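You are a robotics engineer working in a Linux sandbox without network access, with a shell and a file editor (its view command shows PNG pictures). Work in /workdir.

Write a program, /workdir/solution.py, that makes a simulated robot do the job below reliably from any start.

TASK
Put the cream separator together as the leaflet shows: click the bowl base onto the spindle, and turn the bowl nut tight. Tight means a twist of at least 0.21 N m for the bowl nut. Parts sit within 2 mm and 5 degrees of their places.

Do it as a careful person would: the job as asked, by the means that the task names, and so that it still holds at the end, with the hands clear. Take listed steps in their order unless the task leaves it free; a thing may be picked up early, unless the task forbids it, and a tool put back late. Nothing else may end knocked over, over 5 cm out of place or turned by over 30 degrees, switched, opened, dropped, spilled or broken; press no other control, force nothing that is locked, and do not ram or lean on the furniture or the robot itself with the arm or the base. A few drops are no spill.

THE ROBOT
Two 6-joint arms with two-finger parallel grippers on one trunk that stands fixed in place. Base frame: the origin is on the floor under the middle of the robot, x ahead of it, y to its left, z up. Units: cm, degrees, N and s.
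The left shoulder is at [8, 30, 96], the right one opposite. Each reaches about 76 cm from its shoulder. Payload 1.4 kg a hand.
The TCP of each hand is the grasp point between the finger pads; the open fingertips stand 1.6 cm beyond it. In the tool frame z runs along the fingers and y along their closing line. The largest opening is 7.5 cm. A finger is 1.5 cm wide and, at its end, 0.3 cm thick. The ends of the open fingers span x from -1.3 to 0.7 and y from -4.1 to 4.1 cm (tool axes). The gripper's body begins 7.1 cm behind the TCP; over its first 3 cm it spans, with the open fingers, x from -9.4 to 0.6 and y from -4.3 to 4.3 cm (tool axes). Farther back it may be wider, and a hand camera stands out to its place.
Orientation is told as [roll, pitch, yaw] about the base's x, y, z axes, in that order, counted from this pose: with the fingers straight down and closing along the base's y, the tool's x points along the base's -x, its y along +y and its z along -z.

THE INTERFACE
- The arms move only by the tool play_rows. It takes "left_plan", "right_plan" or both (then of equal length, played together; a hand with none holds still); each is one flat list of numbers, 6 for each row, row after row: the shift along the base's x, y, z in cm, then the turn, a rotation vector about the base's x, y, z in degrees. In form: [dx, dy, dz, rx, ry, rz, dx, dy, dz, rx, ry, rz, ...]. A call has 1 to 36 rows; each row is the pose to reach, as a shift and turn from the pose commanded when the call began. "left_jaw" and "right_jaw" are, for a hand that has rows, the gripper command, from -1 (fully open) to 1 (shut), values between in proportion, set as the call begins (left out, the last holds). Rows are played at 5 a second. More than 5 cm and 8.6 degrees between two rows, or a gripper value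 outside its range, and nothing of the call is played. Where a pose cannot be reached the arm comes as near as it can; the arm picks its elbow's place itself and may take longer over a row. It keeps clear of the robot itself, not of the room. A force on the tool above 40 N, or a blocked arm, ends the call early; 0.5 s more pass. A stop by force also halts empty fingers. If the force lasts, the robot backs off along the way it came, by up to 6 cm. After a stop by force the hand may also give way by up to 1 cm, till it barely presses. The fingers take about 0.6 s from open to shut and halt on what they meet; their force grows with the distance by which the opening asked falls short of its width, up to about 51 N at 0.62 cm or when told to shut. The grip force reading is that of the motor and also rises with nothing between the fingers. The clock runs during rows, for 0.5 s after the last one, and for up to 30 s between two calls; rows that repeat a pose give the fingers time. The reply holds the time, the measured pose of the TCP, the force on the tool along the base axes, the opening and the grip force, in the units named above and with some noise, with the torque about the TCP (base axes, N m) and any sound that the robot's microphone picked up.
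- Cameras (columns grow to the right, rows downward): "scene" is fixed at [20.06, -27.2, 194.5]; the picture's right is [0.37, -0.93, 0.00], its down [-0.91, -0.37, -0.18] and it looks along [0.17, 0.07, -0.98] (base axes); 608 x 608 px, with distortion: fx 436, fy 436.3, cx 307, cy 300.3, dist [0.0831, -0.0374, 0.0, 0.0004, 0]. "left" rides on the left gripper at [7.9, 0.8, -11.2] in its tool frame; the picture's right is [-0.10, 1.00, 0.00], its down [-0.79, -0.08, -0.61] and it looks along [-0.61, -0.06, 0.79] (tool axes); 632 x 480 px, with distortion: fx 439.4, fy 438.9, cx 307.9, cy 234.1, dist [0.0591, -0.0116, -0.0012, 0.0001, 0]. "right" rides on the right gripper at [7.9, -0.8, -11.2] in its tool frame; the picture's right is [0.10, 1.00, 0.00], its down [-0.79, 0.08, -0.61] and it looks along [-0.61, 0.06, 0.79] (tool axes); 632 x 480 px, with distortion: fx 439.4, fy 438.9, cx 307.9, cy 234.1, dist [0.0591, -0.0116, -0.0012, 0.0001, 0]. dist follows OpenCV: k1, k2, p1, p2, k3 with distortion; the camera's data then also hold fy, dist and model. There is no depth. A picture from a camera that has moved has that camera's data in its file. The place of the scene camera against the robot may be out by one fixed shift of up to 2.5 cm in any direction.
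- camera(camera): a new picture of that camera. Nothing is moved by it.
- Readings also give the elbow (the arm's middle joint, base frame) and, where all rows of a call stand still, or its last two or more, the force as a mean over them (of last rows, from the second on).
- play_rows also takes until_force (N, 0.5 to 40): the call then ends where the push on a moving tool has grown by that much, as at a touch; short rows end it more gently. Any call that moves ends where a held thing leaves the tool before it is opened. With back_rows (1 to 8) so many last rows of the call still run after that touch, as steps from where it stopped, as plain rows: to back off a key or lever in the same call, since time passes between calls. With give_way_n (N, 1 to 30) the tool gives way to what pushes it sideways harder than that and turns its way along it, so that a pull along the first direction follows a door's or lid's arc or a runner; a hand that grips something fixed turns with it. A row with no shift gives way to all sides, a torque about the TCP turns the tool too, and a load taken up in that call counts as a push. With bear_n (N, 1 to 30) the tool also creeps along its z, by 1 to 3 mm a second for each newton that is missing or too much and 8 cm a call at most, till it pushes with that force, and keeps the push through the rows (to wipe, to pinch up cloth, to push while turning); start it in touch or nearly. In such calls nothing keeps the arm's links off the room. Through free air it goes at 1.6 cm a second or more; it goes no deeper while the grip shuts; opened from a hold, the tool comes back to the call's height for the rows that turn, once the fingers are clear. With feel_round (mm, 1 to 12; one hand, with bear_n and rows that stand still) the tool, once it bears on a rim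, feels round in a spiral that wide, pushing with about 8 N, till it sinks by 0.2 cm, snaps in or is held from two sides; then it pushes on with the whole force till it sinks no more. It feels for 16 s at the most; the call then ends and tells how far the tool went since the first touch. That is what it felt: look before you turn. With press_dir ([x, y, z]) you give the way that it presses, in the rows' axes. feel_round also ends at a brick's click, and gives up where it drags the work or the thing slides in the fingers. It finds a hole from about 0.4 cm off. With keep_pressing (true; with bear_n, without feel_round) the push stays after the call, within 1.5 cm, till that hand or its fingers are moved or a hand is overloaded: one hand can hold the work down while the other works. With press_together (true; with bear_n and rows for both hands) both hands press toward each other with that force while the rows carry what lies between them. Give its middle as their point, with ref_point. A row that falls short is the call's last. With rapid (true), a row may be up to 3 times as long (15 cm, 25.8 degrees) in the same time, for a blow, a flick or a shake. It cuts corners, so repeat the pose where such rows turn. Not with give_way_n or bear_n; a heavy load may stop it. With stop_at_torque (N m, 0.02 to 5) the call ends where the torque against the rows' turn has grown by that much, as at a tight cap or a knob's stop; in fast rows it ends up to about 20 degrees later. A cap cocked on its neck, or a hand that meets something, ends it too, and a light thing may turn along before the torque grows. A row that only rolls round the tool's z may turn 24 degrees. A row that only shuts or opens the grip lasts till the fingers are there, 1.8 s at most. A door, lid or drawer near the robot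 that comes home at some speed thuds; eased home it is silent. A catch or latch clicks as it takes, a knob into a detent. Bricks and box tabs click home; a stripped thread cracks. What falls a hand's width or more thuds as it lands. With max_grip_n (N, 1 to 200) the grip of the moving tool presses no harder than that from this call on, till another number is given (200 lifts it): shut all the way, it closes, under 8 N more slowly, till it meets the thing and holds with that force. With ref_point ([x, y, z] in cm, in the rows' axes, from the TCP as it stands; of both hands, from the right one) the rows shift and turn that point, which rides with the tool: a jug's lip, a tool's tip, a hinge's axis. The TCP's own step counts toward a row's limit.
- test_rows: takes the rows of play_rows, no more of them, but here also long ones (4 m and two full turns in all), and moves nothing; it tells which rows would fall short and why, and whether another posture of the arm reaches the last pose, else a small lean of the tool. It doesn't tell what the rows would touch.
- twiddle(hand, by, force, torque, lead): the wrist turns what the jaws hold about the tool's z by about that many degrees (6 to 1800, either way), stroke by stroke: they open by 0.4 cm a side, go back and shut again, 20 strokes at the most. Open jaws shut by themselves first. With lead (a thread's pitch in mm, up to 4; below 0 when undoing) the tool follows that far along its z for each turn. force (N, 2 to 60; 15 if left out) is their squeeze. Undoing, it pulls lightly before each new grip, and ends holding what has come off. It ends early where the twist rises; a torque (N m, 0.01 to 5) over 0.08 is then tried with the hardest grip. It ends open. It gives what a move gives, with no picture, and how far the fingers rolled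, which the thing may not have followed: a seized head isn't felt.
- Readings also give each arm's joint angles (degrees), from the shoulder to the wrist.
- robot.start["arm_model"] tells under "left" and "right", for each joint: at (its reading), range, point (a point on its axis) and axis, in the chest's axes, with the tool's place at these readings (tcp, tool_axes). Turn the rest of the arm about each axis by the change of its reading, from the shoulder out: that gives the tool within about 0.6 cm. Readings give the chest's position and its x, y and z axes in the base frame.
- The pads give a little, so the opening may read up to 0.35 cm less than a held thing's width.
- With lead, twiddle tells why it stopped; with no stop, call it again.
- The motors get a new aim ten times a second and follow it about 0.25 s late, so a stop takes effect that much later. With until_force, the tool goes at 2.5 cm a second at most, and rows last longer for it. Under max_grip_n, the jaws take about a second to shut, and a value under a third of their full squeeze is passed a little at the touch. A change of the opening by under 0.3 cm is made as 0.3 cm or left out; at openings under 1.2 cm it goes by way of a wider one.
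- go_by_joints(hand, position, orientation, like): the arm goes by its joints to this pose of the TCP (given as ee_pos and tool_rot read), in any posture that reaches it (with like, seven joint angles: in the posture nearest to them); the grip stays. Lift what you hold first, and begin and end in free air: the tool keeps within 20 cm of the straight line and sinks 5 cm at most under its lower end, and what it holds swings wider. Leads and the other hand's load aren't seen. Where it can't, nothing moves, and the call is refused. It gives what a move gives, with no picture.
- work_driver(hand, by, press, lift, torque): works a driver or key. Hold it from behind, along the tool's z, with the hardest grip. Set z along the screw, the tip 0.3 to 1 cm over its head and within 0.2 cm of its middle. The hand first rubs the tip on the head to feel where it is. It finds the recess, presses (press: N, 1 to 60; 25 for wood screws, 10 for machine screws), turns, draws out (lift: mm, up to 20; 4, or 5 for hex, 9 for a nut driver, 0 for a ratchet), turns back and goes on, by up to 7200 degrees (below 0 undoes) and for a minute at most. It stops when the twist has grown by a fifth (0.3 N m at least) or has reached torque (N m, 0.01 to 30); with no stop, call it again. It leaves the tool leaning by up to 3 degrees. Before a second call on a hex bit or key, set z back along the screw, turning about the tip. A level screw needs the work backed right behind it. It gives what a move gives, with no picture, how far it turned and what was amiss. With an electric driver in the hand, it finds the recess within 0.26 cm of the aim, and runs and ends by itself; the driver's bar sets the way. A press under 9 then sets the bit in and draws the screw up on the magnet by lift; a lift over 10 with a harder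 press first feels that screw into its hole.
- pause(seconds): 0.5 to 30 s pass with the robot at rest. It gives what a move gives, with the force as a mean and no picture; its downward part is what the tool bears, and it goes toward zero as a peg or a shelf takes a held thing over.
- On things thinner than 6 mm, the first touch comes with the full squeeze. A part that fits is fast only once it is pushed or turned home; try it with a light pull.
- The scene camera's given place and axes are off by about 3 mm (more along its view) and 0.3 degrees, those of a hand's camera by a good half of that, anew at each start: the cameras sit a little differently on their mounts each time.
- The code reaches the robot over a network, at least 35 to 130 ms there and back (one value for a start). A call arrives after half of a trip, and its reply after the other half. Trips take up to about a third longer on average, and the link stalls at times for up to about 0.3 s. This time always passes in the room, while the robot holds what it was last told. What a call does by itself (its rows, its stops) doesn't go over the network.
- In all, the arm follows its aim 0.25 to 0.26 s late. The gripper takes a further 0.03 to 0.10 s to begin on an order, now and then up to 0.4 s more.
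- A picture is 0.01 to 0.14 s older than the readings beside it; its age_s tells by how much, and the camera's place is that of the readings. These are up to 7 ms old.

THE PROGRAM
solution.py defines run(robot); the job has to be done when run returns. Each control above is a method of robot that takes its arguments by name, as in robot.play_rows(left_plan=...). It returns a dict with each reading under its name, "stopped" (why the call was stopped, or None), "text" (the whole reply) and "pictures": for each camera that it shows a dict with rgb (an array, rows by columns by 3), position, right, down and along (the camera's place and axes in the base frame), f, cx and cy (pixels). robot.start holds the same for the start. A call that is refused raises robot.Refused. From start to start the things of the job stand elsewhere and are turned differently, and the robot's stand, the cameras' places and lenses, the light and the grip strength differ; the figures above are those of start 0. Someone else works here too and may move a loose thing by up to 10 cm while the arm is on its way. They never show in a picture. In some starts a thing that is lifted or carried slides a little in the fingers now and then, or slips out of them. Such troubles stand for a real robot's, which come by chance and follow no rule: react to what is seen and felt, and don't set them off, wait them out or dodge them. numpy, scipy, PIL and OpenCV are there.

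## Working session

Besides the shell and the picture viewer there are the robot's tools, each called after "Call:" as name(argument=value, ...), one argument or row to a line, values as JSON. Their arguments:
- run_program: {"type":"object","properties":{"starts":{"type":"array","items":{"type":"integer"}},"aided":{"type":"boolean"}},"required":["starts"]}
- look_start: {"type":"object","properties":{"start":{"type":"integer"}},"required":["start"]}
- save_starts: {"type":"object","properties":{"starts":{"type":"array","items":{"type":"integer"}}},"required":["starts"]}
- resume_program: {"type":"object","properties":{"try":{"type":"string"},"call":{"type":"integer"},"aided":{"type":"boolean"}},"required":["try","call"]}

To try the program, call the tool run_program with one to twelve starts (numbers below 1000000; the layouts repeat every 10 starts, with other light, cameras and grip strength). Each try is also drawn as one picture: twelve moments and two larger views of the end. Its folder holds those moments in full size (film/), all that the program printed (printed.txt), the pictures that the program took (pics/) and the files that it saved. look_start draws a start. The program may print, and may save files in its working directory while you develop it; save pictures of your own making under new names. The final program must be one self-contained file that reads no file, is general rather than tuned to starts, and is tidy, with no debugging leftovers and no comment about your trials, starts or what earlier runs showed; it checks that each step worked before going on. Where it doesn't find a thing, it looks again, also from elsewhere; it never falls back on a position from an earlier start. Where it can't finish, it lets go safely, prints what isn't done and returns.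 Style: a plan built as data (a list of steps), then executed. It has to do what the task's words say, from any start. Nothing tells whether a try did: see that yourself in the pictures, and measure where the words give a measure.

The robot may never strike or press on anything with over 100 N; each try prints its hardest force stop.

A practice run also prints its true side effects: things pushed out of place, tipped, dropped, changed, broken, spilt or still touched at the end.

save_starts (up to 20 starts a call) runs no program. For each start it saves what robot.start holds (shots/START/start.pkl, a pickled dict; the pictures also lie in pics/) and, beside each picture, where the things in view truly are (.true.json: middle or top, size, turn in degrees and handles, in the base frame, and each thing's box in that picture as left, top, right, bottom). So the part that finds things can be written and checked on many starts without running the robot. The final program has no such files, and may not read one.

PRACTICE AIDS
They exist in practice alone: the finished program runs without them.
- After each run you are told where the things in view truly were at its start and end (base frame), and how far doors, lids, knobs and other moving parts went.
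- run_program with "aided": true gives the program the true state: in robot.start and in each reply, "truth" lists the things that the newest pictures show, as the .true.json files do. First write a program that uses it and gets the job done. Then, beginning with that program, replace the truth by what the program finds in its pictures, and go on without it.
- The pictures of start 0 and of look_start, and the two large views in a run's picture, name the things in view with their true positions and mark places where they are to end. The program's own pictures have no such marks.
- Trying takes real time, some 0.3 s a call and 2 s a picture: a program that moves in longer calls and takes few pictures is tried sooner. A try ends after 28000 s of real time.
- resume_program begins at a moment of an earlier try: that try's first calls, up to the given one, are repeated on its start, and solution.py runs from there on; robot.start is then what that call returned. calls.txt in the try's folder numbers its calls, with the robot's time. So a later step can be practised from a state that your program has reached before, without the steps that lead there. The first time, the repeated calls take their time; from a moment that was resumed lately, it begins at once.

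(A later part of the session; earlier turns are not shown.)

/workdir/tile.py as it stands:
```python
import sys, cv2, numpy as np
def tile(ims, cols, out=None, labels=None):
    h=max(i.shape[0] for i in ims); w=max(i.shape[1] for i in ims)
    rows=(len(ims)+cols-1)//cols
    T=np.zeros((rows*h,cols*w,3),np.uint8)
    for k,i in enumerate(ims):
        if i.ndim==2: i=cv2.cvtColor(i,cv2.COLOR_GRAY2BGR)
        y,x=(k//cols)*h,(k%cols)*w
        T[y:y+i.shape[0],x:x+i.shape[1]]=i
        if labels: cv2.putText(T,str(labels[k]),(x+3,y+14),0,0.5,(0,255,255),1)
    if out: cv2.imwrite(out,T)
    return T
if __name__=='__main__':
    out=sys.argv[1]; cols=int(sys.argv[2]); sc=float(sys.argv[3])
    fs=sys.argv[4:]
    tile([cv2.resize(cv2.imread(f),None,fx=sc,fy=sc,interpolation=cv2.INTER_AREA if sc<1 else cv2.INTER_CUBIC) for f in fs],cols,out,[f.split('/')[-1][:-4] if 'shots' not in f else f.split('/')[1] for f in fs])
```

```bash
cd /workdir; cat src/e_world.py src/b_shapes.py
```

```text
# ---------------------------------------------------------------- what is known of the table

STANDING = np.diag(np.square([.4, .4, .01, .05, .05, 5]))       # the doubt of a part's pose on its level
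SITTING = np.diag(np.square([.15, .15, .4, 4, 4, 4]))           # and just after it was let go
JOLT = np.array([.2, .2, .2, .3, .3, .3])                       # and that of a tool whose joints' play has shifted


class Thing:
    """A part or a stand: where the belief has it, and whether it stands there."""

    def __init__(self, belief, kind):
        self.belief, self.kind, self.shape = belief, kind, SHAPES[kind]
        self.cells = belief.add(np.zeros(4), np.zeros((4, 4)))
        self.standing, self.fitted, self.seen, self.stand = False, False, False, None
        self.miss = np.zeros(6)     # its shift and turn from its seat, as last measured
        self.failures = []          # the arm and the pitch of each grip that has failed on it

    @property
    def place(self):
        return self.belief.mean[self.cells[:3]]

    @property
    def yaw(self):
        return self.belief.mean[self.cells[3]]

    @property
    def pose(self):
        return upright(self.place, self.yaw)

    def put(self, place, yaw, spread, like=None):
        self.belief.set(self.cells, np.append(place, yaw), spread, like and like.cells)
        self.standing = True


class SceneCamera:
    def __init__(self, robot, belief):
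        self.robot, self.belief = robot, belief
        self.given = Picture(robot.start["pictures"]["scene"]).pose
        self.cells = belief.add(np.zeros(6), np.diag(np.square([1.3, 1.3, 1.3, .25, .25, .25])))

    def camera_pose(self):
        return nudged(self.given, self.belief.mean[self.cells])

    def camera_rates(self):
        turns = np.radians(np.cross(self.camera_pose()[:3, 3], np.eye(3)))
        return np.block([[np.eye(3), np.zeros((3, 3))], [turns, np.eye(3)]])

    def snap(self):
        picture = Picture(self.robot.camera(camera="scene")["pictures"]["scene"])
        picture.pose = self.camera_pose()
        return picture


class World:
    """The things on the table, and the cameras that tell where they are."""

    def __init__(self, robot):
        self.belief = Belief()
        self.arms = [Arm(robot, side, self.belief) for side in HANDS]
        self.scene = SceneCamera(robot, self.belief)
        self.things = []
        self.front = None       # the least x at which parts stood

    @property
    def drive(self):
        return next(thing for thing in self.things if thing.kind == "drive unit")

    def add(self, kind):
        self.things.append(Thing(self.belief, kind))
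        return self.things[-1]

    def standing(self, kind=None):
        return [thing for thing in self.things if thing.standing and kind in (None, thing.kind)]

    def bodies(self, *but):
        """The shapes and poses of everything that stands or is held."""
        held = [(arm.load.shape, arm.pose() @ arm.hold) for arm in self.arms if arm.load and arm.load not in but]
        return held + [(thing.shape, thing.pose) for thing in self.standing() if thing not in but]

    def rates(self, camera, camera_rates, thing, pivot):
        """How each cell of the belief shifts and turns a thing, about a pivot, before a camera."""
        rates = np.zeros((6, len(self.belief.mean)))
        rates[[0, 1, 2, 5], thing.cells] = 1
        shifts, turns = camera_rates[:, :3], camera_rates[:, 3:]
        rates[:, camera.cells] = -np.c_[shifts + np.radians(np.cross(turns, pivot)), turns].T
        return rates

    def outlines(self, picture, things):
        outlines = {}
        for thing in things:
            middle = within(picture.pose, thing.place + UP * thing.shape.height / 2)
            if middle[2] > 3 and (np.abs(middle[:2]) < 0.8 * middle[2] + thing.shape.span).all():
                outlines[thing] = picture.outline(thing.shape, thing.pose, self.bodies(thing))
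        return {thing: outline for thing, outline in outlines.items() if len(outline) > 20}

    def line_up(self, picture, camera, things):
        """Moves the belief to where the things roughly show, by the largest group of matches that agree."""
        belief, camera_rates, sightings = self.belief, camera.camera_rates(), []
        for thing in things:
            middle = thing.place + UP * thing.shape.height / 2
            slopes = (picture.project(middle + 0.01 * np.eye(3)) - picture.project(middle)).T * 100
            rates = slopes @ self.rates(camera, camera_rates, thing, middle)[:3]
            doubt = math.sqrt(np.trace(rates @ belief.cov @ rates.T))
            if doubt > 2.5 and thing.shape.radius:
                shifts, scores = picture.match([(thing.shape, thing.pose)], min(2.5 * doubt + 4, 110), self.bodies(thing))
                if scores.max() > SURE:
                    sightings.append((scores.max(), rates, shifts[scores.argmax()], 1.5 * picture.shrink_at(middle)))
        sightings.sort(key=lambda sighting: -sighting[0])
        groups = [(0, 0)]
        for seed in range(min(len(sightings), 5)):
            change, cov, worth = np.zeros(len(belief.mean)), belief.cov, 0
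            for score, rates, shift, noise in [sightings[seed], *sightings[:seed], *sightings[seed + 1:]]:
                firmness = np.linalg.inv(rates @ cov @ rates.T + noise ** 2 * np.eye(2))
                miss = shift - rates @ change
                if miss @ firmness @ miss < 14:
                    gain = cov @ rates.T @ firmness
                    change, cov, worth = change + gain @ miss, cov - gain @ rates @ cov, worth + score
            groups.append((worth, change))
        belief.mean = belief.mean + max(groups, key=lambda group: group[0])[1]

    def study(self, picture, camera, trust=1.0, rough=True):
        """Updates the belief by a picture.

        Returns, for each thing in view, the share of its outline on edges, and the share of all outlines.
        """
        belief, prior = self.belief, self.belief.mean.copy()
        picture.pose = camera.camera_pose()
        outlines = self.outlines(picture, self.standing())
        if rough:
            self.line_up(picture, camera, sorted(outlines, key=lambda thing: -len(outlines[thing]))[:10])
        for reach in (6, 4, 3, 2, 2):
            picture.pose, camera_rates = camera.camera_pose(), camera.camera_rates()
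            if reach in (6, 3):
                outlines = self.outlines(picture, self.standing())
            info, draw, shares = np.zeros(belief.cov.shape), np.zeros(len(prior)), {}
            for thing, outline in outlines.items():
                own_info, own_draw, shares[thing] = picture.pull(placed(outline, thing.pose), reach, thing.place)
                if reach > 2 or shares[thing] > 0.3:
                    rates = self.rates(camera, camera_rates, thing, thing.place)
                    info, draw = info + trust * rates.T @ own_info @ rates, draw + trust * rates.T @ own_draw
            cov = np.linalg.solve(np.eye(len(prior)) + belief.cov @ info, belief.cov)
            belief.mean = prior + cov @ (draw + info @ (belief.mean - prior))
        belief.cov = (cov + cov.T) / 2
        return shares, np.average(list(shares.values()), weights=[len(o) for o in outlines.values()]) if shares else 0

    def look(self, arm):
        """Takes and studies a hand's picture. Returns it with the shares of the things' outlines that it bears out."""
        belief = self.belief
        for thing in self.standing():
            belief.blur(thing.cells, [.004, .004, .002, .02])
        picture = arm.snap()
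        before = arm.pose()  # DEV
        prior = belief.copy()
        shares, fit = self.study(picture, arm)
        if fit < 0.55 and shares:
            first, (belief.mean, belief.cov) = belief.copy(), map(np.copy, prior)
            belief.blur(arm.cells[42:48], JOLT)
            other_shares, other_fit = self.study(picture, arm)
            log("  again", fit, other_fit)  # DEV
            if other_fit > fit + 0.08:
                shares, fit = other_shares, other_fit
            else:
                belief.mean, belief.cov = first
        if fit < 0.36:
            log("  picture not matched", dev_shares(shares))  # DEV
            (belief.mean, belief.cov), shares = prior, dict.fromkeys(shares, 0)
        picture.pose = arm.camera_pose()
        for thing in shares:
            if shares[thing] < 0.55 and thing.shape.radius and not thing.fitted and thing.kind not in ("drive unit", "peg"):
                self.follow(picture, thing, shares)
            thing.seen |= shares[thing] > 0.45
        dev_picture(self, picture); log("  look", arm.side, "jump", step_between(before, arm.pose()), dev_shares(shares))  # DEV
        return picture, shares

    def jog(self, stand):
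        """Allows for a stand having been pushed a little, along with those on its board and what waits on them."""
        group = [thing for thing in self.standing() if (thing.stand or thing).kind == stand.kind]
        middle = np.mean([thing.place for thing in group], 0)
        ways = np.zeros((len(self.belief.mean), 3))
        for thing in group:
            x, y, _ = np.radians(thing.place - middle)
            ways[thing.cells] = np.array([[1, 0, -y], [0, 1, x], [0, 0, 0], [0, 0, 1]]) * [.15, .15, .8]
        self.belief.cov += ways @ ways.T

    def follow(self, picture, thing, shares):
        """Looks for a loose thing that shows badly: close to where it was, and for a part then farther round."""
        others = self.bodies(thing)
        if len(picture.outline(thing.shape, thing.pose, others)) < 80:
            return
        pose, share = picture.measure(thing.shape, thing.pose, others, thing.place, STANDING)
        if share > max(0.55, shares[thing] + 0.15):
            step = step_between(thing.pose, pose)
            log("  nudged", thing.kind, step, shares[thing], share)  # DEV
            for moved in filter(None, (thing, thing.stand)):
                self.belief.mean[moved.cells] += [*step[:2], 0, step[5] * (moved is thing and thing.kind in PARTS)]
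                self.belief.blur(moved.cells, [.15, .15, .01, 1.5])
            shares[thing] = share
        elif share < 0.4 and thing.kind in PARTS:
            self.spot(picture, thing, thing.place, shares)

    def taken(self, part, shares):
        """The kinds and places of the other parts, but for those that the shares cast doubt on."""
        return [(other.kind, other.place) for other in self.standing()
                if other is not part and other.kind in PARTS and shares.get(other, 1) > 0.35]

    def spot(self, picture, part, centre, shares):
        """Searches a hand's picture for a part round a place, and enters it where it shows well."""
        fits = [(None, 0)]
        for level in levels_of(part.kind):
            hits = search(picture, part.kind, level, centre[:2] - 13, centre[:2] + 13)
            for _, place in open_hits(part.kind, hits, self.taken(part, shares))[:2]:
                guess = upright(place, facing(picture, part.shape, place) if part.shape.blocks else 0)
                others = self.bodies(part, part.stand) + group_at(part.kind, place)[1:]
                if len(picture.outline(part.shape, guess, others)) > 50:
                    fits.append(picture.measure(part.shape, guess, others, place, STANDING))
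        pose, share = max(fits, key=lambda fit: fit[1])
        log("  spot", part.kind, part.place, pose is not None and pose[:3, 3], share)  # DEV
        if share > 0.58 or share > 0.42 and length(pose[:3, 3] - part.place) < 1:
            self.enter(picture, part, pose[:3, 3], 0.4)
            shares[part] = share

    def enter(self, picture, part, place, spread):
        """Takes a part, and the stand that it waits on, into the belief where a picture shows it."""
        part.put(place, facing(picture, part.shape, place) if part.shape.blocks else 0, [spread, spread, .03, 4])
        kind, height = STANDS.get(part.kind, (None, 0))
        if kind and place[2] > TABLE + height / 2:
            foot = place - UP * height
            known = [stand for stand in self.standing(kind) if length(stand.place - foot) < 3]
            part.stand = known[0] if known else part.stand or self.add(kind)
            part.stand.put(foot, 0 if SHAPES[kind].radius else facing(picture, SHAPES[kind], foot), [.06, .06, .03, 4], part)
        else:
            part.stand = None

    def lift_for(self, part, place):
        """How far a part at a place has to rise to be well above all that lies under or within it."""
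        return max(other.place[2] + other.shape.height + 1 - place[2] if length((other.place - place)[:2])
                   < max(part.shape.radius, other.shape.radius) else 0 for other in self.standing() if other is not part)

# ---------------------------------------------------------------- the parts' shapes

@dataclass
class Block:
    """A box on a turned body, by its extents in the body's frame. Only a sharp one's edges are looked for."""
    x: tuple
    y: tuple
    z: tuple
    colour: str
    sharp: bool = True

    def __post_init__(self):
        self.low, self.high = np.array([self.x, self.y, self.z], float).T

    def corners(self, height):
        return np.array([[self.x[i], self.y[j], height] for i, j in ((0, 0), (1, 0), (1, 1), (0, 1))])

    def edges(self):
        """The ends of each edge and the direction that it is seen from."""
        foot, top = map(self.corners, self.z)
        for i in range(4 if self.sharp else 0):
            yield top[i - 1], top[i], UP
            side = np.cross(foot[i] - foot[i - 1], UP)
            yield foot[i - 1], foot[i], side / length(side)

    def clearance(self, points):
        beyond = np.maximum(self.low - points, points - self.high)
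        return length(np.maximum(beyond, 0)) + np.minimum(beyond.max(-1), 0)

    def hides(self, points, eye):
        way = eye - points + 1e-9
        ends = np.array([(self.low - points) / way, (self.high - points) / way])
        return np.maximum(ends.min(0).max(-1), 1e-4) < np.minimum(ends.max(0).min(-1), 1)


class Shape:
    """A turned body. Its section is a list of corners (radius, height), counter-clockwise."""

    def __init__(self, colour, section, blocks=()):
        self.colour, self.blocks = colour, blocks
        self.corners = np.array(section, float).reshape(-1, 2)
        self.sides = np.roll(self.corners, -1, 0) - self.corners
        self.normals = self.sides[:, ::-1] * [1, -1] / length(self.sides)[:, None]
        self.radius, self.height = self.corners.max(0, initial=0)
        self.height = max([self.height] + [block.z[1] for block in blocks])
        self.span = max([self.radius] + [length(block.corners(0)).max() for block in blocks])

    def hides(self, points, eye):
        """Which points the body hides from the eye; all in its own frame."""
        hidden = np.zeros(len(points), bool)
        middle, way = UP * self.height / 2, eye - points
        share = np.clip(((middle - points) * way).sum(1) / (way * way).sum(1), 0, 1)
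        near = length(points + share[:, None] * way - middle) < math.hypot(self.span, self.height / 2)
        if near.any():
            hidden[near] = self._crosses(points[near], way[near])
            for block in self.blocks:
                hidden[near] |= block.hides(points[near], eye)
        return hidden

    def _crosses(self, points, way):
        (r, z), (dr, dz) = self.corners.T, self.sides.T
        flat = np.abs(dz) < 1e-3
        slope = dr / np.where(flat, 1, dz)
        pp, pw, ww = ((a[:, :2] * b[:, :2]).sum(1)[:, None] for a, b in ((points, points), (points, way), (way, way)))
        height, climb = points[:, 2:], way[:, 2:] + 1e-9
        r0, r1 = r + slope * (height - z), slope * climb
        a, b, c = ww - r1 * r1 + 1e-9, pw - r0 * r1, pp - r0 * r0
        root = np.sqrt(np.maximum(b * b - a * c, 0))
        hit = np.zeros(a.shape, bool)
        for t in ((-b - root) / a, (-b + root) / a):
            rise = height + t * climb - z
            hit |= ~flat & (root > 0) & (t > 1e-4) & (t < 1) & (rise * (rise - dz) < 0)
        t = (z - height) / climb
        out = np.sqrt(np.maximum(pp + 2 * t * pw + t * t * ww, 0)) - r
        return (hit | flat & (t > 1e-4) & (t < 1) & (out * (out - dr) < 0)).any(1)

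    def outline(self, eye, gap, section=True, blocks=True):
        """Points a gap apart on the edges that the eye sees: place, tangent and the way out of the body."""
        rows = [np.zeros((0, 3, 3))]
        reach, toward = math.hypot(*eye[:2]) + 1e-6, math.atan2(eye[1], eye[0])
        for i, ((r, z), side, normal) in enumerate(zip(self.corners, self.sides, self.normals) if section else ()):
            if r > 0:
                angles = toward + np.linspace(0, 2 * math.pi, int(np.clip(2 * math.pi * r / gap, 10, 160)), False)
                out = normal + self.normals[i - 1]
                round_about = turned([1, 0], angles + math.pi / 2)
                rows.append(np.stack([turned([r, z], angles), round_about, turned(out / length(out), angles)], 1))
            count = int(length(side) / gap)
            grazing = (r - normal[1] * (eye[2] - z) / max(normal[0], 1e-6)) / reach
            if normal[0] > 0.1 and abs(grazing) < 0.98 and count:
                places = [r, z] + np.outer((np.arange(count) + 0.5) / count, side)
                for angle in toward + np.array([1, -1]) * math.acos(grazing):
                    angles = np.full(count, angle)
                    rows.append(np.stack([turned(v, angles) for v in (places, side / length(side), normal)], 1))
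        for block in self.blocks if blocks else ():
            for start, end, out in block.edges():
                count = int(length(end - start) / gap)
                places = start + np.outer((np.arange(count) + 0.5) / max(count, 1), end - start)
                rows.append(np.stack(np.broadcast_arrays(places, (end - start) / length(end - start), out), 1))
        rows = np.concatenate(rows)
        return rows[~self.hides(rows[:, 0] + 0.04 * rows[:, 2], eye)]

    def surface(self, gap):
        """Points a gap apart all over the turned body, and their normals."""
        rows = [np.zeros((0, 2, 3))]
        for corner, side, normal in zip(self.corners, self.sides, self.normals):
            rings = math.ceil(length(side) / gap)
            for ring in range(rings):
                place = corner + side * (ring + 0.5) / rings
                count = round(2 * math.pi * place[0] * length(side) / rings / gap ** 2)
                angles = 2.4 * len(rows) + np.linspace(0, 2 * math.pi, count, False)
                rows.append(np.stack([turned(place, angles), turned(normal, angles)], 1))
        return np.concatenate(rows)

    def hull(self):
        """Points that stand for the body where it must keep clear of others."""
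        angles = np.linspace(0, 2 * math.pi, 16, False)
        tips = [block.corners(z) * [share, 1, 1] for block in self.blocks for z in block.z for share in (1, .8)]
        return np.concatenate([turned(corner, angles) for corner in self.corners] + tips)

    def clearance(self, points):
        """How far points of its own frame are from the body; below 0 inside it."""
        gaps = np.full(points.shape[:-1], np.inf)
        if len(self.corners):
            offsets = np.stack([length(points[..., :2]), points[..., 2]], -1)[..., None, :] - self.corners
            share = np.clip((offsets * self.sides).sum(-1) / (self.sides ** 2).sum(-1), 0, 1)
            gaps = length(offsets - share[..., None] * self.sides).min(-1)
            level = offsets[..., 1] / (self.sides[:, 1] + 1e-9)
            crossings = ((level >= 0) & (level < 1) & (offsets[..., 0] < level * self.sides[:, 0])).sum(-1)
            gaps = np.where(crossings % 2, -gaps, gaps)
        for block in self.blocks:
            gaps = np.minimum(gaps, block.clearance(points))
        return gaps


def turned(section_points, angles):
    """Points or directions (radius, height) of a section, turned about the axis by angles in radians."""
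    r, z = np.moveaxis(np.asarray(section_points, float), -1, 0)
    return np.stack(np.broadcast_arrays(r * np.cos(angles), r * np.sin(angles), z), -1)


def channel(end, half, height, colour):
    """A spout's channel: two walls and a floor."""
    walls = [Block((5.3, end), sides, (.47, height), colour) for sides in ((-half, .22 - half), (half - .22, half))]
    return walls + [Block((5.3, end), (-half, half), (.48, .7), colour, False)]


SHAPES = {
    "drive unit": Shape("red", [(0, .78), (4.37, .78), (4.37, 7.02), (5.59, 7.02), (5.59, 7.8), (4.57, 7.8),
                                (4.57, 8.16), (4.3, 8.45), (4.2, 8.45), (4.2, 7.8), (.98, 7.8), (.98, 8.15),
                                (.47, 8.15), (.47, 9.3), (.3, 9.53), (0, 9.53)],
                        [Block((-5.37, 5.37), (-6.14, 6.14), (0, .76), "red"),
                         Block((4.4, 8.8), (-.8, .8), (1, 6.5), "steel", False),
                         Block((8.8, 14), (-1, 1), (1, 3), "wood", False)]),
    "bowl base": Shape("steel", [(0, 0), (3.18, 0), (3.18, .74), (2.55, .74), (2.55, 1.65), (.8, 1.65), (.8, 9.5),
                                 (.64, 9.72), (0, 9.72)]),
    "bowl seal": Shape("red", [(2.75, 0), (3.14, 0), (3.14, .39), (2.75, .39)]),
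    "milk distributor": Shape("brass", [(.85, 0), (2.48, 0), (2.48, .3), (1.5, 1.39), (1.18, 1.39), (1.18, 5.2),
                                        (1.02, 5.4), (.85, 5.4)]),
    "cone disc": Shape("steel", [(2.3, 0), (2.48, 0), (2.48, .3), (1.55, 1.33), (1.25, 1.33), (1.25, 1.1)]),
    "top disc": Shape("blue", [(2.3, 0), (2.48, 0), (2.48, .3), (1.54, 1.25), (1.54, 3), (1.24, 3), (1.24, 1.1)]),
    "bowl hood": Shape("steel", [(2.77, 0), (3.13, 0), (3.13, 4.18), (1.99, 5.31), (1.99, 7.2), (.85, 7.2),
                                 (.85, 6.8), (1.66, 6.8), (1.66, 5.2), (2.77, 3.9)]),
    "bowl nut": Shape("brass", [(.83, 0), (1.59, 0), (1.59, 1.24), (.83, 1.24)]),
    "bowl guard": Shape("red", [(4.68, 0), (5.04, 0), (5.04, 5.4), (4.68, 5.4)]),
    "skim spout": Shape("steel", [(4.2, 0), (4.55, 0), (4.55, .47), (5.47, .47), (5.47, 2.43), (5.19, 2.43),
                                  (5.19, .8), (3.85, .8), (2.85, 1.84), (2.49, 1.84), (3.5, .78), (3.5, .47),
                                  (4.2, .47)],
                        channel(10.9, 1.15, 1.68, "steel")),
    "cream spout": Shape("brass", [(4.75, 0), (5.05, 0), (5.05, .47), (5.47, .47), (5.47, 2.41), (5.2, 2.41),
                                   (5.2, .8), (2.75, .8), (2.55, 1.82), (2.2, 1.82), (2.36, .49), (4.75, .47)],
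                         channel(9.6, .72, 1.75, "brass")),
    "float chamber": Shape("steel", [(0, 0), (5.03, 0), (5.03, .47), (5.5, .47), (5.5, .72), (2.58, 1.39),
                                     (2.58, 1.65), (3.15, 1.65), (3.15, 4.47), (2.9, 4.47), (2.9, 1.95), (0, 1.95)]),
    "milk float": Shape("white", [(0, 0), (2.59, 0), (2.59, .7), (.7, .92), (.7, 2.04), (0, 2.04)]),
    "milk tank": Shape("steel", [(0, 0), (2.75, 0), (2.75, .59), (3.6, .59), (6.9, 3.4), (6.9, 6.54), (6.48, 6.54),
                                 (6.48, 3.5), (3.4, .94), (1.08, .94), (1.08, 2.48), (.82, 2.48), (.66, 2.28),
                                 (.66, .94), (0, .94)]),
    "tank stopper": Shape("black", [(0, 0), (.58, 0), (.58, 6.53), (1.11, 6.53), (1.11, 7.7), (.9, 7.89), (0, 7.89)]),
    "holder": Shape("wood", [(0, 0), (2.39, 0), (2.39, .67), (1.39, .67), (1.39, 2.93), (.7, 2.93), (.7, .67),
                             (0, .67)]),
    "peg": Shape("wood", [(0, 1.01), (1.49, 1.01), (1.49, 3.03), (1.14, 3.03), (1.14, 3.4), (0, 3.4)],
                 [Block((-4.2, 4.2), (-4.2, 4.2), (0, .9), "wood", False)]),
    "seal stand": Shape("wood", [], [Block((-2.96, 2.96), (-3.76, 3.76), (0, .77), "wood"),
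                                     Block((-.68, .68), (-3.78, 3.78), (.77, 1.98), "wood")]),
}

TRUNK = Shape("white", [(0, 0), (16.5, 0), (16.5, 30), (0, 30)])
PARTS = [kind for kind, shape in SHAPES.items() if shape.colour != "wood"]
# What a part waits on, and how high above the table its foot is then.
STANDS = {"bowl seal": ("seal stand", 2.0), "cone disc": ("peg", 2.1), "top disc": ("peg", 2.1),
          "tank stopper": ("holder", .67)}


def levels_of(kind):
    """The heights at which a loose part's foot can be: on its stand, if it has one, and on the table."""
    return [TABLE + STANDS[kind][1], TABLE] if kind in STANDS else [TABLE]
```

```bash
cd /workdir; cat src/d_arm.py; sed -n 278,296p src/g_job.py
```

```text
# ---------------------------------------------------------------- the arms

class Belief:
    """One Gaussian over everything uncertain: the arms' flaws, the scene camera's and the things' places."""

    def __init__(self):
        self.mean, self.cov = np.zeros(0), np.zeros((0, 0))

    def add(self, mean, cov):
        cells = np.arange(len(mean)) + len(self.mean)
        self.mean, self.cov = np.append(self.mean, mean), np.pad(self.cov, (0, len(mean)))
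        self.cov[np.ix_(cells, cells)] = cov
        return cells

    def copy(self):
        return self.mean.copy(), self.cov.copy()

    def blur(self, cells, spread, keep=1.0):
        self.mean[cells] *= keep
        self.cov[cells] *= keep
        self.cov[:, cells] *= keep
        self.cov[cells, cells] += np.square(spread)

    def set(self, cells, mean, spread, like=None):
        """Gives cells a new value that is as sure as other cells are, less a spread of its own."""
        self.cov[cells] = 0 if like is None else self.cov[like]
        self.cov[:, cells] = 0 if like is None else self.cov[:, like]
        self.mean[cells] = mean
        self.blur(cells, spread)


class Chain:
    """An arm's geometry.

    Its flaws are a shift and turn at each joint and at the tool, a drift of the tool, and how far the
    joints sag under the arm's weight.
    """
    WEIGHTS = ((1, 1.2), (2, 1.0), (3, 0.5), (5, 0.8))

    def __init__(self, start, side):
        model = start["arm_model"][side]
        chest = frame(squared_up(start["chest axes"]), start["chest position"])
        real = [i for i, axis in enumerate(model["axis"]) if any(axis)]
        self.home, self.limits = np.array(model["at"])[real], np.array(model["range"], float)[real]
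        self.limits[2, 0] = max(self.limits[2, 0], 22)
        axes = np.array(model["axis"])[real] @ chest[:3, :3].T
        self.axes = axes / length(axes)[:, None]
        self.pivots = carry(chest, np.vstack([np.array(model["point"])[real], model["tcp"]]))
        self.tool = frame(chest[:3, :3] @ squared_up(model["tool_axes"]), self.pivots[6])

    def doubt(self):
        """The covariance of the flaws before anything is seen."""
        cov = np.diag(np.square([.5, .5, .6, .7, .7, .7] + [.1, .1, .1, .25, .25, .25] * 5
                                + [.15, .15, .15, 1, 1, 1] + list(DRIFT) + [0, .12, .2, .5, .5, 0]))
        for i, axis in enumerate(self.axes):
            cov[6 * i + 3:6 * i + 6, 6 * i + 3:6 * i + 6] += np.outer(axis, axis) * 1.7 ** 2
        return cov

    def links(self, joints, flaws=None):
        """How the pieces before each joint, and the tool, are moved from where they are in the model."""
        def about(turn, pivot, shift=0):
            return frame(turn, pivot - turn @ pivot + shift)

        if flaws is not None:
            joints = joints + flaws[48:] * self.loads(joints)
            bends = flaws[:42].reshape(7, 6)
        turns = spin(self.axes * (joints - self.home)[..., None])
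        motion, motions = np.broadcast_to(np.eye(4), joints.shape[:-1] + (4, 4)), []
        for i, pivot in enumerate(self.pivots):
            if flaws is not None:
                motion = motion @ about(spin(bends[i, 3:]), pivot, bends[i, :3])
            motions.append(motion)
            if i < 6:
                motion = motion @ about(turns[..., i, :, :], pivot)
        return np.stack(motions, -3)

    def hinges(self, links):
        pivots = (links[..., :3, :3] @ self.pivots[..., None])[..., 0] + links[..., :3, 3]
        return pivots, (links[..., :6, :3, :3] @ self.axes[..., None])[..., 0]

    def loads(self, joints):
        """The torque of the arm's weight about each joint, N m."""
        pivots, axes = self.hinges(self.links(joints))
        total = 0
        for i, mass in self.WEIGHTS:
            levers = pivots[..., i:i + 2, :].mean(-2, keepdims=True) - pivots[..., :6, :]
            total = total + (np.cross(levers, -0.098 * mass * UP) * axes).sum(-1) * (np.arange(6) <= i)
        return total

    def pose(self, joints, flaws=None):
        pose = self.links(joints, flaws)[..., 6, :, :] @ self.tool
        return pose if flaws is None else nudged(pose, flaws[42:48])

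    def rates(self, joints):
        """The tool's shift and turn for a degree of each joint, one joint to a row."""
        pivots, axes = self.hinges(self.links(joints))
        return np.concatenate([np.radians(np.cross(axes, pivots[..., 6:, :] - pivots[..., :6, :])), axes], -1)

    def flaw_rates(self, joints, flaws):
        """How each flaw shifts and turns the tool about the base's origin, one flaw to a row."""
        links = self.links(joints, flaws)
        pivots, axes = self.hinges(links)
        rows = []
        for turn, pivot in zip([*links[:, :3, :3], np.eye(3)], [*pivots, pivots[6]]):
            rows += [np.c_[turn.T, np.zeros((3, 3))], np.c_[np.radians(np.cross(pivot, turn.T)), turn.T]]
        rows.append(np.c_[np.radians(np.cross(pivots[:6], axes)), axes] * self.loads(joints)[:, None])
        return np.vstack(rows)

    def solve(self, poses, seed, flaws=None):
        """The joints for tool poses, and how far short they fall."""
        joints = np.broadcast_to(seed, poses.shape[:-2] + (6,)).astype(float)
        weight = np.array([1, 1, 1, .35, .35, .35])
        for _ in range(25):
            miss = step_between(self.pose(joints, flaws), poses) * weight
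            if length(miss).max() < 1e-3:
                break
            rates = self.rates(joints) * weight
            normal = rates @ np.swapaxes(rates, -1, -2) + 1e-4 * np.eye(6)
            step = np.linalg.solve(normal, rates @ miss[..., None])[..., 0]
            held = (joints <= self.limits[:, 0]) & (step < 0) | (joints >= self.limits[:, 1]) & (step > 0)
            step = np.linalg.solve(normal + 1e3 * held[..., None] * np.eye(6), rates @ miss[..., None])[..., 0]
            step /= np.maximum(np.abs(step).max(-1, keepdims=True) / 25, 1)
            joints = np.clip(joints + step, *self.limits.T)
        return joints, length(miss)


DRIFT = np.array([.05, .05, .05, .1, .1, .1])
LAG = np.array([.46, .81, .31, .39, .40, .33])      # degrees by which friction keeps each joint behind
PLAY = np.array([.6, 0, 0, 0, 0, 0])                # the share of that lag which a joint's reading hides
MOST_BIAS = np.array([1.6, 1.6, 1.6, 5, 4, 4])      # the most that a joint is aimed off to make up for its sag
STIFFNESS = np.array([80, 80, 80, 10, 10, 10])      # N m for a radian
SIDEWAYS = [0, 4, 5]                                # the joints that rest while the tool goes up or down
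FULL_OPENING = 7.5
# A finger in the tool frame, with y counted from its pad: its outline as the hand's camera sees it ...
FINGER_LINES = [[(.71, 2.37, -5), (.70, .74, -1.1), (.70, .26, 1.6), (.69, 0, 1.59)],
                [(-.44, 0, 1.6), (-1.73, 0, .12), (-3.66, 0, -2.8)]]
# ... and its sections: z, least x and thickness. Its greatest x is the same all along.
FINGER_SECTIONS = np.array([(1.6, -.5, .28), (0, -2, .55), (-1.1, -3.1, .75), (-2.8, -4.8, 1.45), (-4.6, -9, 2.2),
                            (-6.2, -9, 2.6)])
FINGER_BACK = 0.7


def finger_points(opening, heights, across):
    """Points round both fingers' sections at heights along the tool's z: finger, height, point, xyz."""
    back, thickness = (np.interp(heights, FINGER_SECTIONS[::-1, 0], FINGER_SECTIONS[::-1, i]) for i in (1, 2))
    corners = [np.stack(np.broadcast_arrays(x, opening / 2 + y, heights), -1)
               for x in np.linspace(FINGER_BACK, back, across) for y in (0, thickness)]
    return np.stack(corners, 1) * np.array([[1, 1, 1], [1, -1, 1]])[:, None, None]


def spheres_at(points, radii):
    return np.concatenate([points, np.broadcast_to(radii, points.shape[:-1])[..., None]], -1)


class Stopped(Trouble):
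    """A move that the robot ended early."""


class Arm:
    """One arm with its camera. Poses are true ones, as far as the belief knows the arm's flaws."""

    def __init__(self, robot, side, belief):
        self.robot, self.side, self.belief = robot, side, belief
        self.chain = Chain(robot.start, side)
        self.cells = belief.add(np.zeros(54), self.chain.doubt())
        self.joints = self.chain.home
        self.aim = self.chain.solve(self.told(robot.start), self.joints)[0]
        self.wish, self.looked = self.aim, self.aim
        self.read(robot.start)
        self.mount = np.linalg.inv(self.told(robot.start)) @ Picture(robot.start["pictures"][side]).pose
        self.fingers, self.finger_fits = np.eye(4), []
        self.ways, self.bias = np.zeros((2, 6))
        self.load, self.hold = None, None

    @property
    def flaws(self):
        return self.belief.mean[self.cells]

    @property
    def foot(self):
        """The point of the tool that has to be in place: the foot of its load, or else the TCP."""
        return self.hold[:3, 3] if self.load else np.zeros(3)

    def told(self, reading):
        axes = Rotation.from_euler("xyz", reading[self.side + "_tool_rot"], degrees=True).as_matrix()
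        return frame(axes @ FINGERS_DOWN, reading[self.side + "_ee_pos"])

    def read(self, reading):
        joints = self.chain.solve(self.told(reading), self.joints)[0]
        self.joints = joints - PLAY * np.clip(self.aim - joints, -0.35, 0.35)
        self.opening, self.reading = reading[self.side + "_gripper_width"], reading

    def pose(self, joints=None):
        return self.chain.pose(self.joints if joints is None else joints, self.flaws) @ self.fingers

    def azimuth(self, place):
        return bearing(place - self.chain.pivots[0])

    def distance(self, place):
        return length((place - self.chain.pivots[0])[..., :2])

    def solve(self, poses):
        seed = np.tile([0., 30, 80, 30, 90, 0], poses.shape[:-2] + (1,))
        away = poses[..., :3, 3] - self.chain.pivots[0]
        seed[..., 0] = np.degrees(np.arctan2(away[..., 1], away[..., 0])) * self.chain.axes[0, 2]
        return self.chain.solve(poses @ np.linalg.inv(self.fingers), seed, self.flaws)

    def reaches(self, poses):
        """The joints for poses, and which of these lie well within the arm's range."""
        joints, short = self.solve(poses)
        room = np.minimum(joints - self.chain.limits[:, 0], self.chain.limits[:, 1] - joints).min(-1)
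        return joints, (short < 0.02) & (room > 6)

    # The camera

    def camera_pose(self):
        return self.chain.pose(self.joints, self.flaws) @ self.mount

    def camera_rates(self):
        return self.chain.flaw_rates(self.joints, self.flaws)

    def snap(self):
        """A new picture, with the gripper marked in it."""
        picture = Picture(self.robot.camera(camera=self.side)["pictures"][self.side])
        keep = math.exp(-length(self.joints - self.looked) / 25)
        self.belief.blur(self.cells[42:48], DRIFT * math.sqrt(1.3 - keep ** 2), keep)
        self.belief.blur(self.cells[5:6], 0.08)
        self.looked = self.joints
        picture.pose = self.mount
        if self.load is None and len(self.finger_fits) < 6:
            self.find_fingers(picture)
        for finger in carry(self.fingers, finger_points(self.opening, FINGER_SECTIONS[:, 0], 2)):
            for pair in zip(finger, finger[1:]):
                picture.cover(np.vstack(pair), 3)
        rail = np.array([[FINGER_BACK, y, z] for y in (-7, 7) for z in (-6.0, -9.5)])
        picture.cover(carry(self.fingers, rail), 4)
        picture.pose = self.camera_pose()
        return picture

    def find_fingers(self, picture):
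        """Measures where the fingers truly are before the camera."""
        rows = []
        for line, side in itertools.product(FINGER_LINES, (1, -1)):
            ends = (np.array(line) + [0, self.opening / 2, 0]) * [1, side, 1]
            for start, end in zip(ends, ends[1:]):
                count = max(3, int(length(end - start) / 0.12))
                places = start + np.outer((np.arange(count) + 0.5) / count, end - start)
                rows.append(np.stack(np.broadcast_arrays(places, end - start), 1))
        outline, firmness = np.concatenate(rows), np.diag(1 / np.square([.2, .2, .2, .05, .05, .05]))
        pose = self.fingers
        for reach in (12, 9, 6, 4, 3, 2, 2):
            info, draw, share = picture.pull(placed(outline, pose), reach, pose[:3, 3])
            pose = nudged(pose, np.linalg.solve(info + firmness, draw - firmness @ step_between(np.eye(4), pose)))
        if share > 0.55:
            self.finger_fits.append(step_between(np.eye(4), pose))
            self.fingers = nudged(np.eye(4), np.median(self.finger_fits, 0))

    def finger_spheres(self, joints, opening):
        """Spheres (x, y, z, radius) that hold the fingers, for each set of joint angles."""
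        points = finger_points(opening, np.r_[1.6:-1.5:-.5, -2:-6.3:-.7], 8).reshape(-1, 3)
        return spheres_at(carry(self.pose(joints), points), 0.02 * (1.6 - points[:, 2]))

    def body_spheres(self, joints):
        """Spheres that hold the palm, the camera on its rod, the wrist and the forearm."""
        palm = [(x, y, -7.2, 1.0) for x in np.arange(-8.6, 0.1, 1.2) for y in np.arange(-4.8, 4.9, 1.2)]
        wrist = [(-4.4, 0, z, 5.5) for z in (-12.5, -16, -20, -24)]
        rod = [(*(self.mount[:3, 3] * [share, share, 1]), 1.2) for share in (0, .2, .4, .6, .8)]
        hand = np.vstack([palm, wrist, rod, [*self.mount[:3, 3], 2.4]])
        pivots = self.chain.hinges(self.chain.links(joints, self.flaws))[0]
        forearm = np.linspace(pivots[..., 2, :], pivots[..., 3, :], 7, axis=-2)
        return np.concatenate([spheres_at(carry(self.pose(joints), hand[:, :3]), hand[:, 3]), spheres_at(forearm, 5.0)], -2)

    def spheres(self, joints):
        """Spheres that hold the arm and its load."""
        parts = [self.finger_spheres(joints, self.opening), self.body_spheres(joints)]
        if self.load:
            parts.append(spheres_at(carry(self.pose(joints) @ self.hold, self.load.shape.hull()), 0.0))
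        return np.concatenate(parts, -2)

    # Moves

    def play(self, path, strains=0, **options):
        """Plays rows of joint angles, each sent ahead by the lag that friction will cause."""
        aims = []
        for joints in path:
            self.ways = np.clip(self.ways + (joints - self.wish) / 0.15, -1, 1)
            self.wish = joints
            aims.append(joints + LAG * self.ways + self.bias)
        aims = np.array(aims) + strains
        for first in range(0, len(aims), 36):
            self.send(aims[first:first + 36], **options)

    def send(self, aims, **options):
        rows = step_between(self.chain.pose(self.aim), self.chain.pose(aims))
        try:
            reading = self.robot.play_rows(**{self.side + "_plan": rows.ravel().tolist()}, **options)
        except self.robot.Refused as refusal:
            self.wish = self.aim
            raise Trouble(f"a move was refused: {refusal}") from refusal
        short = "out of reach" in reading["text"]
        why = reading["stopped"] or short and "a pose was out of reach"
        self.aim = self.chain.solve(self.told(reading), self.joints)[0] if why else aims[-1]
        self.read(reading)
        if why:
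            self.wish, self.ways = self.aim, np.zeros(6)
            log("   SHORT" if short else "   ", [line for line in self.reading["text"].splitlines() if "reach" in line])  # DEV
            if short:
                with suppress(self.robot.Refused):
                    self.read(self.robot.go_by_joints(
                        hand=self.side, position=reading[self.side + "_ee_pos"],
                        orientation=reading[self.side + "_tool_rot"], like=reading[self.side + "_joint angles"]))
            raise Stopped(why)

    def ramp(self, stations, pace=3.0):
        """Rows through joint stations, no more than the pace in centimetres apart."""
        rows = []
        for start, end in zip(stations, stations[1:]):
            way = np.abs(end - start) @ length(self.chain.rates((start + end) / 2)[:, :3])
            turn = np.abs(end - start).sum()
            poses = self.chain.pose(np.linspace(start, end, 2 + int(max(way / 8, turn / 15))))
            steps = step_between(poses[:-1], poses[1:])
            longest = max(length(steps[:, :3]).max(), length(steps[:, 3:]).max() / 2)
            rows += list(np.linspace(start, end, 1 + max(1, math.ceil(longest * len(steps) / pace)))[1:])
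        return np.array(rows)

    def run_up(self, pose):
        """The joints from which the tool comes down to a pose with every joint well under way."""
        goal, above = self.solve(raised(pose, np.array([0, 2.5])))[0]
        lead = above - goal
        lead[SIDEWAYS] = -1
        return goal + np.sign(lead) * np.maximum(np.abs(lead), 1.4)

    def station(self, pose, below):
        """The joints for a pose, with the resting ones set for a height below it, as they will not follow."""
        goal, lower = self.solve(raised(pose, np.array([0, -below])))[0]
        goal[SIDEWAYS] = lower[SIDEWAYS]
        return goal

    def miss(self, goal):
        """How far the foot is from where the joints of the goal would put it; height counts less."""
        return length((carry(self.pose(), self.foot) - carry(self.pose(goal), self.foot)) * [1, 1, 0.25])

    def settle(self, pose, below, within_cm):
        """Comes to a pose from above, again and again, till the foot is truly over its place."""
        goal, start = self.station(pose, below), self.run_up(pose)
        for attempt in range(8):
            self.play(np.vstack([self.ramp([self.wish, start], 1.5), np.linspace(start, goal, 6), goal]))
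            error = np.clip(goal - self.joints, -1, 1)
            log("   settle", carry(self.pose(), self.foot) - carry(self.pose(goal), self.foot), "err", error, "bias", self.bias)  # DEV
            if self.miss(goal) < within_cm * (1 + 0.12 * attempt):
                break
            self.learn(error * max(0.8 - 0.2 * attempt, 0.35))

    def learn(self, error):
        self.bias = np.clip(self.bias + error, -MOST_BIAS, MOST_BIAS)

    def slide(self, *goals, pace=0.5):
        """Goes straight up or down through poses, with the resting joints slack."""
        poses = [self.pose(self.wish)]
        for goal in goals:
            way = step_between(poses[-1], goal)
            count = max(2, math.ceil(length(way[:3]) / pace))
            poses += list(nudged(poses[-1], np.outer(np.minimum(np.arange(1, count + 2) / count, 1), way)))
        path = self.solve(np.array(poses[1:]))[0]
        path[:, SIDEWAYS] = self.wish[SIDEWAYS]
        self.ways[SIDEWAYS] = 0
        self.play(path)

    def offset(self, pose):
        """How far the foot is from where the pose would have it: outward, to the left and up."""
        return (carry(self.pose(), self.foot) - carry(pose, self.foot)) @ spin(UP * self.azimuth(pose[:3, 3]))

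    def trim(self, pose, within_cm, height_cm):
        """Bobs straight up and down again till the foot is neither too far out nor too high or low."""
        for attempt in range(6):
            out, _, up = self.offset(pose)
            log("   trim", self.offset(pose), "err", self.wish - self.joints)  # DEV
            if max(abs(out) / within_cm, abs(up) / height_cm) < 1 + 0.15 * attempt:
                break
            error = np.clip(self.wish - self.joints, -1, 1)
            error[SIDEWAYS] = 0
            self.learn(0.4 * error)
            self.slide(raised(pose, 1.5), pose, pace=0.4)

    def jaws(self, opening, force=200, rows=2):
        """Sets the fingers to an opening, pressing no harder than the force."""
        command = float(np.clip(1 - 2 * opening / FULL_OPENING, -1, 1))
        self.send(np.tile(self.aim, (rows, 1)), max_grip_n=force, **{self.side + "_jaw": command})

    def strain(self, joints, push):
        """How far beyond its place each joint must be aimed for the tool to push down with a force."""
        return -np.degrees(np.degrees(self.chain.rates(joints)[..., 2]) / 100 * push / STIFFNESS)

    def press(self, force, sink=0):
        """Pushes straight down on what the tool touches, up to a force, and eases off where that may have sunk to."""
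        rest = self.solve(raised(self.pose(self.wish), -sink))[0]
        strain = self.strain(rest, force)
        count = len(self.ramp([self.wish, rest + strain], 1.8))
        rising, falling = np.linspace(0, 1, count + 1)[1:], np.linspace(1, 0, count // 2 + 2)
        path = np.vstack([self.wish + np.outer(rising, rest - self.wish), np.tile(rest, (len(falling) + 1, 1))])
        with suppress(Stopped):
            self.play(path, np.outer([*rising, *falling, 0], strain))

    def sweep(self, poses, push=0, **options):
        """Goes through poses that lie close together, pushing down on the way."""
        path = self.solve(poses)[0]
        path = np.vstack([self.ramp([self.wish, path[0]], 1.5), path, path[-1], path[-1]])
        pushes = np.full((len(path), 1), float(push))
        pushes[[0, -1]] *= [[0.5], [0]]
        self.play(path, self.strain(path, pushes), **options)

    def twist(self, point):
        """The torque that the tool meets about an upright axis through a point, against a clockwise turn."""
        lever = (self.pose()[:3, 3] - point) / 100
        return self.reading[self.side + "_torque"][2] + np.cross(lever, self.reading[self.side + "_ft_force"])[2]


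        arm.trim(leg.tool(brink), 0.07, 0.25)
        return True

    def lands(self, leg):
        """Goes the rest of the way down. Returns whether the part got there."""
        arm, site = leg.arm, leg.site
        for attempt in range(1 if site.stand else 2):
            if attempt:
                self.circle(leg)
            arm.slide(leg.tool(site.drop or 0.05))
            if not site.hidden:
                self.look(arm)
            log("  lowered", arm.offset(leg.tool(0)), tilt_of(arm.pose() @ arm.hold), arm.reading[arm.side + "_ft_force"]); dev_truth(self.world, arm.load, arm.pose() @ arm.hold)  # DEV
            if arm.offset(leg.tool(site.drop))[2] < (0.33 if site.stand else 0.43):
                return True
        return False

    def centres(self, leg, slack):
        """Moves a part that has landed to the middle of its site. Returns whether it is there."""
```

```bash
cd /workdir; cat lg.sh; for r in runs/026_start8*; do echo "== $r $(wc -l < $r/printed.txt)"; grep -n "TROUBLE\|Stopped" $r/printed.txt | cut -c1-170; done
```

```text
#!/bin/bash
# lg.sh run from to : short log
awk -F'|' -v a=${2:-0} -v b=${3:-99999} '$1+0>=a && $1+0<=b' runs/$1*/log.txt | grep -v -E "route 1 |state|plan " | sed -E -e 's/ +/ /g' -e 's/\[ /[/g' -e 's/(^|[^0-9])0\./\1./g' | cut -c1-${W:-150}
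== runs/026_start80 6
== runs/026_start81 4
== runs/026_start82 4
== runs/026_start83 12
== runs/026_start84 2
== runs/026_start85 2
== runs/026_start86 11
== runs/026_start87 7
== runs/026_start88 3
== runs/026_start89 13
```

```bash
cd /workdir; for r in runs/026_start8*; do echo "== $r"; grep  "TROUBLE\|Stopped" $r/log.txt | cut -c1-130; done; cat runs/026_start83/printed.txt | cut -c1-200
```

```text
== runs/026_start80
119|p37 TROUBLE a pose was out of reach 
125|p37 TROUBLE a pose was out of reach 
467|p111 TROUBLE the bowl guard is not where it was 
536|p130 TROUBLE stopped in row 8 (right hand): the held thing left the tool; the commanded pose is now the measured one 
== runs/026_start81
606|p150 TROUBLE the milk float is not where it was 
647|p163 TROUBLE stopped in row 4 (left hand): the held thing left the tool; the commanded pose is now the measured one 
== runs/026_start82
33|p13 TROUBLE the bowl base is not to be seen in the hand 
358|p103 TROUBLE stopped in row 16 (right hand): the held thing left the tool; the commanded pose is now the measured one 
== runs/026_start83
244|p70 TROUBLE there is no free way for the arm 
781|p188 TROUBLE the tank stopper is not to be seen where it was put 
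816|p203 TROUBLE the tank stopper is not to be seen standing on the table 
852|p218 TROUBLE the tank stopper is not to be seen standing on the table 
888|p233 TROUBLE the tank stopper is not to be seen standing on the table 
924|p248 TROUBLE the tank stopper is not to be seen standing on the table 
960|p263 TROUBLE the tank stopper is not to be seen standing on the table 
== runs/026_start84
== runs/026_start85
== runs/026_start86
507|p127 TROUBLE stopped in row 11 (right hand): the held thing left the tool; the commanded pose is now the measured one 
535|p139 TROUBLE the bowl guard is not to be seen standing on the table 
564|p151 TROUBLE the bowl guard is not to be seen standing on the table 
593|p163 TROUBLE the bowl guard is not to be seen standing on the table 
622|p175 TROUBLE the bowl guard is not to be seen standing on the table 
651|p187 TROUBLE the bowl guard is not to be seen standing on the table 
== runs/026_start87
140|p37 TROUBLE stopped in row 10 (right hand): the held thing left the tool; the commanded pose is now the measured one 
388|p104 TROUBLE stopped in row 19 (right hand): the held thing left the tool; the commanded pose is now the measured one 
841|p195 TROUBLE stopped in row 11 (left hand): the held thing left the tool; the commanded pose is now the measured one 
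869|p207 TROUBLE the milk tank is not to be seen standing on the table 
897|p219 TROUBLE the milk tank is not to be seen standing on the table 
== runs/026_start88
86|p27 TROUBLE the milk distributor is not where it was 
== runs/026_start89
599|p152 TROUBLE the skim spout does not sit in its place 
626|p159 TROUBLE no hand gets at the cream spout 
626|p159 TROUBLE no hand gets at the cream spout 
626|p159 TROUBLE no hand gets at the cream spout 
626|p159 TROUBLE no hand gets at the cream spout 
626|p159 TROUBLE no hand gets at the cream spout 
626|p159 TROUBLE no hand gets at the cream spout 
Trying again, as there is no free way for the arm.
Trying again, as the tank stopper is not to be seen where it was put.
Trying again, as the tank stopper is not to be seen standing on the table.
Trying again, as the tank stopper is not to be seen standing on the table.
Trying again, as the tank stopper is not to be seen standing on the table.
Trying again, as the tank stopper is not to be seen standing on the table.
                          ~~~~~~~^^^^^^^^^
  File "solution.py", line 2113, in fit
    raise Trouble(trouble) from trouble
<run_path>.Trouble: the tank stopper is not to be seen standing on the table

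real 3966 cpu 362 calls 960 pics 263
```

```bash
cd /workdir; W=210 ./lg.sh 026_start83 762 790 | grep -v settle; ls runs/026_start83 runs/026_start83/pics | head -30; cat dv.py | head -30
```

```text
762|p185 picture not matched 
762|p186 look right jump [. . . . . .] 
762|p186 load .78 moved [.08 .06 -.11 -.26 .8 .47] tilt 1.7 opening 2.07
762|p186 route 2 .0
765|p187 look right jump [.03 -.09 . -. -.06 -.08] tank69
765|p187 load .8 moved [-. -.03 -.01 .08 -. -.13] tilt .54 opening 2.07
765|p187 aim 0 .31
768|p188 look right jump [-.01 . .01 -.01 -.03 .01] tank75
768|p188 load .8 moved [.01 -. -.02 -. .14 .01] tilt .18 opening 2.07
768|p188 aim 1 .07
768|p188 TRUTH stopper est [-.05 -.02 102.16] | guard est [.1 .02 84.51] true [58.5 -13. 84.5] t0 | tank est [.01 .01 97.92] | cream est [-.03 .12 89.99] true [58.46 -12.93 90. ] t0 yaw -119.3/-121.0 | float es
769|p188 lowered [.16 -.14 1.34] .68 [1.1, .3, 2.5]
769|p188 TRUTH stopper est [.16 -.08 100.7 ] | guard est [.1 .02 84.51] true [58.5 -13. 84.5] t0 | tank est [.01 .01 97.92] | cream est [-.03 .12 89.99] true [58.46 -12.93 90. ] t0 yaw -119.3/-121.0 | float est
771|p188 press 12 [-.05 -.16 1.1 ] .58 [1.4, .6, 1.0]
773|p188 press 12 [.05 .1 1.09] .98 [.3, .0, .9]
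775|p188 press 19 [-.08 .02 .52] .29 [-.5, -.2, .4]
777|p188 press 19 [.24 -.12 .46] 1.18 [-1.6, .0, -.4]
779|p188 press 25 [.15 -.14 -.1 ] .5 [1.4, .7, 1.5]
781|p188 TROUBLE the tank stopper is not to be seen where it was put 
781|p188 FIND tank stopper [58.48 -13.17 96.08] True
783|p189 look right jump [.01 -.06 .02 .04 .02 -.12] crea88 peg88 skim65 cham63 unit55
783|p189 spot tank stopper [58.49 -13.2 96.08] False 0
785|p189 FIND tank stopper [64.71 -21.82 74. ] True
787|p190 look right jump [-.02 .02 .01 .01 .03 .03] crea82 peg96 skim77 cham93 unit49
787|p190 spot tank stopper [58.49 -13.2 96.08] False 0
787|p190 FIND tank stopper [70.23 -53.99 74.67] True
789|p191 look right jump [.06 .07 .03 -. -.04 .07] hold85
789|p191 spot tank stopper [58.48 -13.19 96.08] [70.23 -54.19 74.67] .06
789|p191 FIND tank stopper [48.49 19.88 74.67] True
runs/026_start83:
calls.txt
dev
film
film.png
log.txt
pics
poses.pkl
printed.txt
solution.py
state
tape.pkl

runs/026_start83/pics:
000_left.json
000_left.png
000_right.json
000_right.png
000_scene.json
000_scene.png
004_scene.json
004_scene.png
007_left.json
007_left.png
009_left.json
009_left.png
012_left.json
012_left.png
014_left.json
014_left.png
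import sys,cv2
from tile import tile
# dv.py RUN x y w h scale cols pic... (dev overlays, upright, coordinates in the 2x picture)
run=sys.argv[1]; x,y,w,h=map(int,sys.argv[2:6]); sc=float(sys.argv[6]); cols=int(sys.argv[7]); ns=list(map(int,sys.argv[8:]))
base=run if '/' in run else 'runs/'+run
ims=[cv2.resize(cv2.imread(f'{base}/dev/{n:03d}.jpg')[::-1,::-1][y:y+h,x:x+w],None,fx=sc,fy=sc,interpolation=cv2.INTER_AREA) for n in ns]
tile(ims,cols,'v/t.jpg',ns)
```

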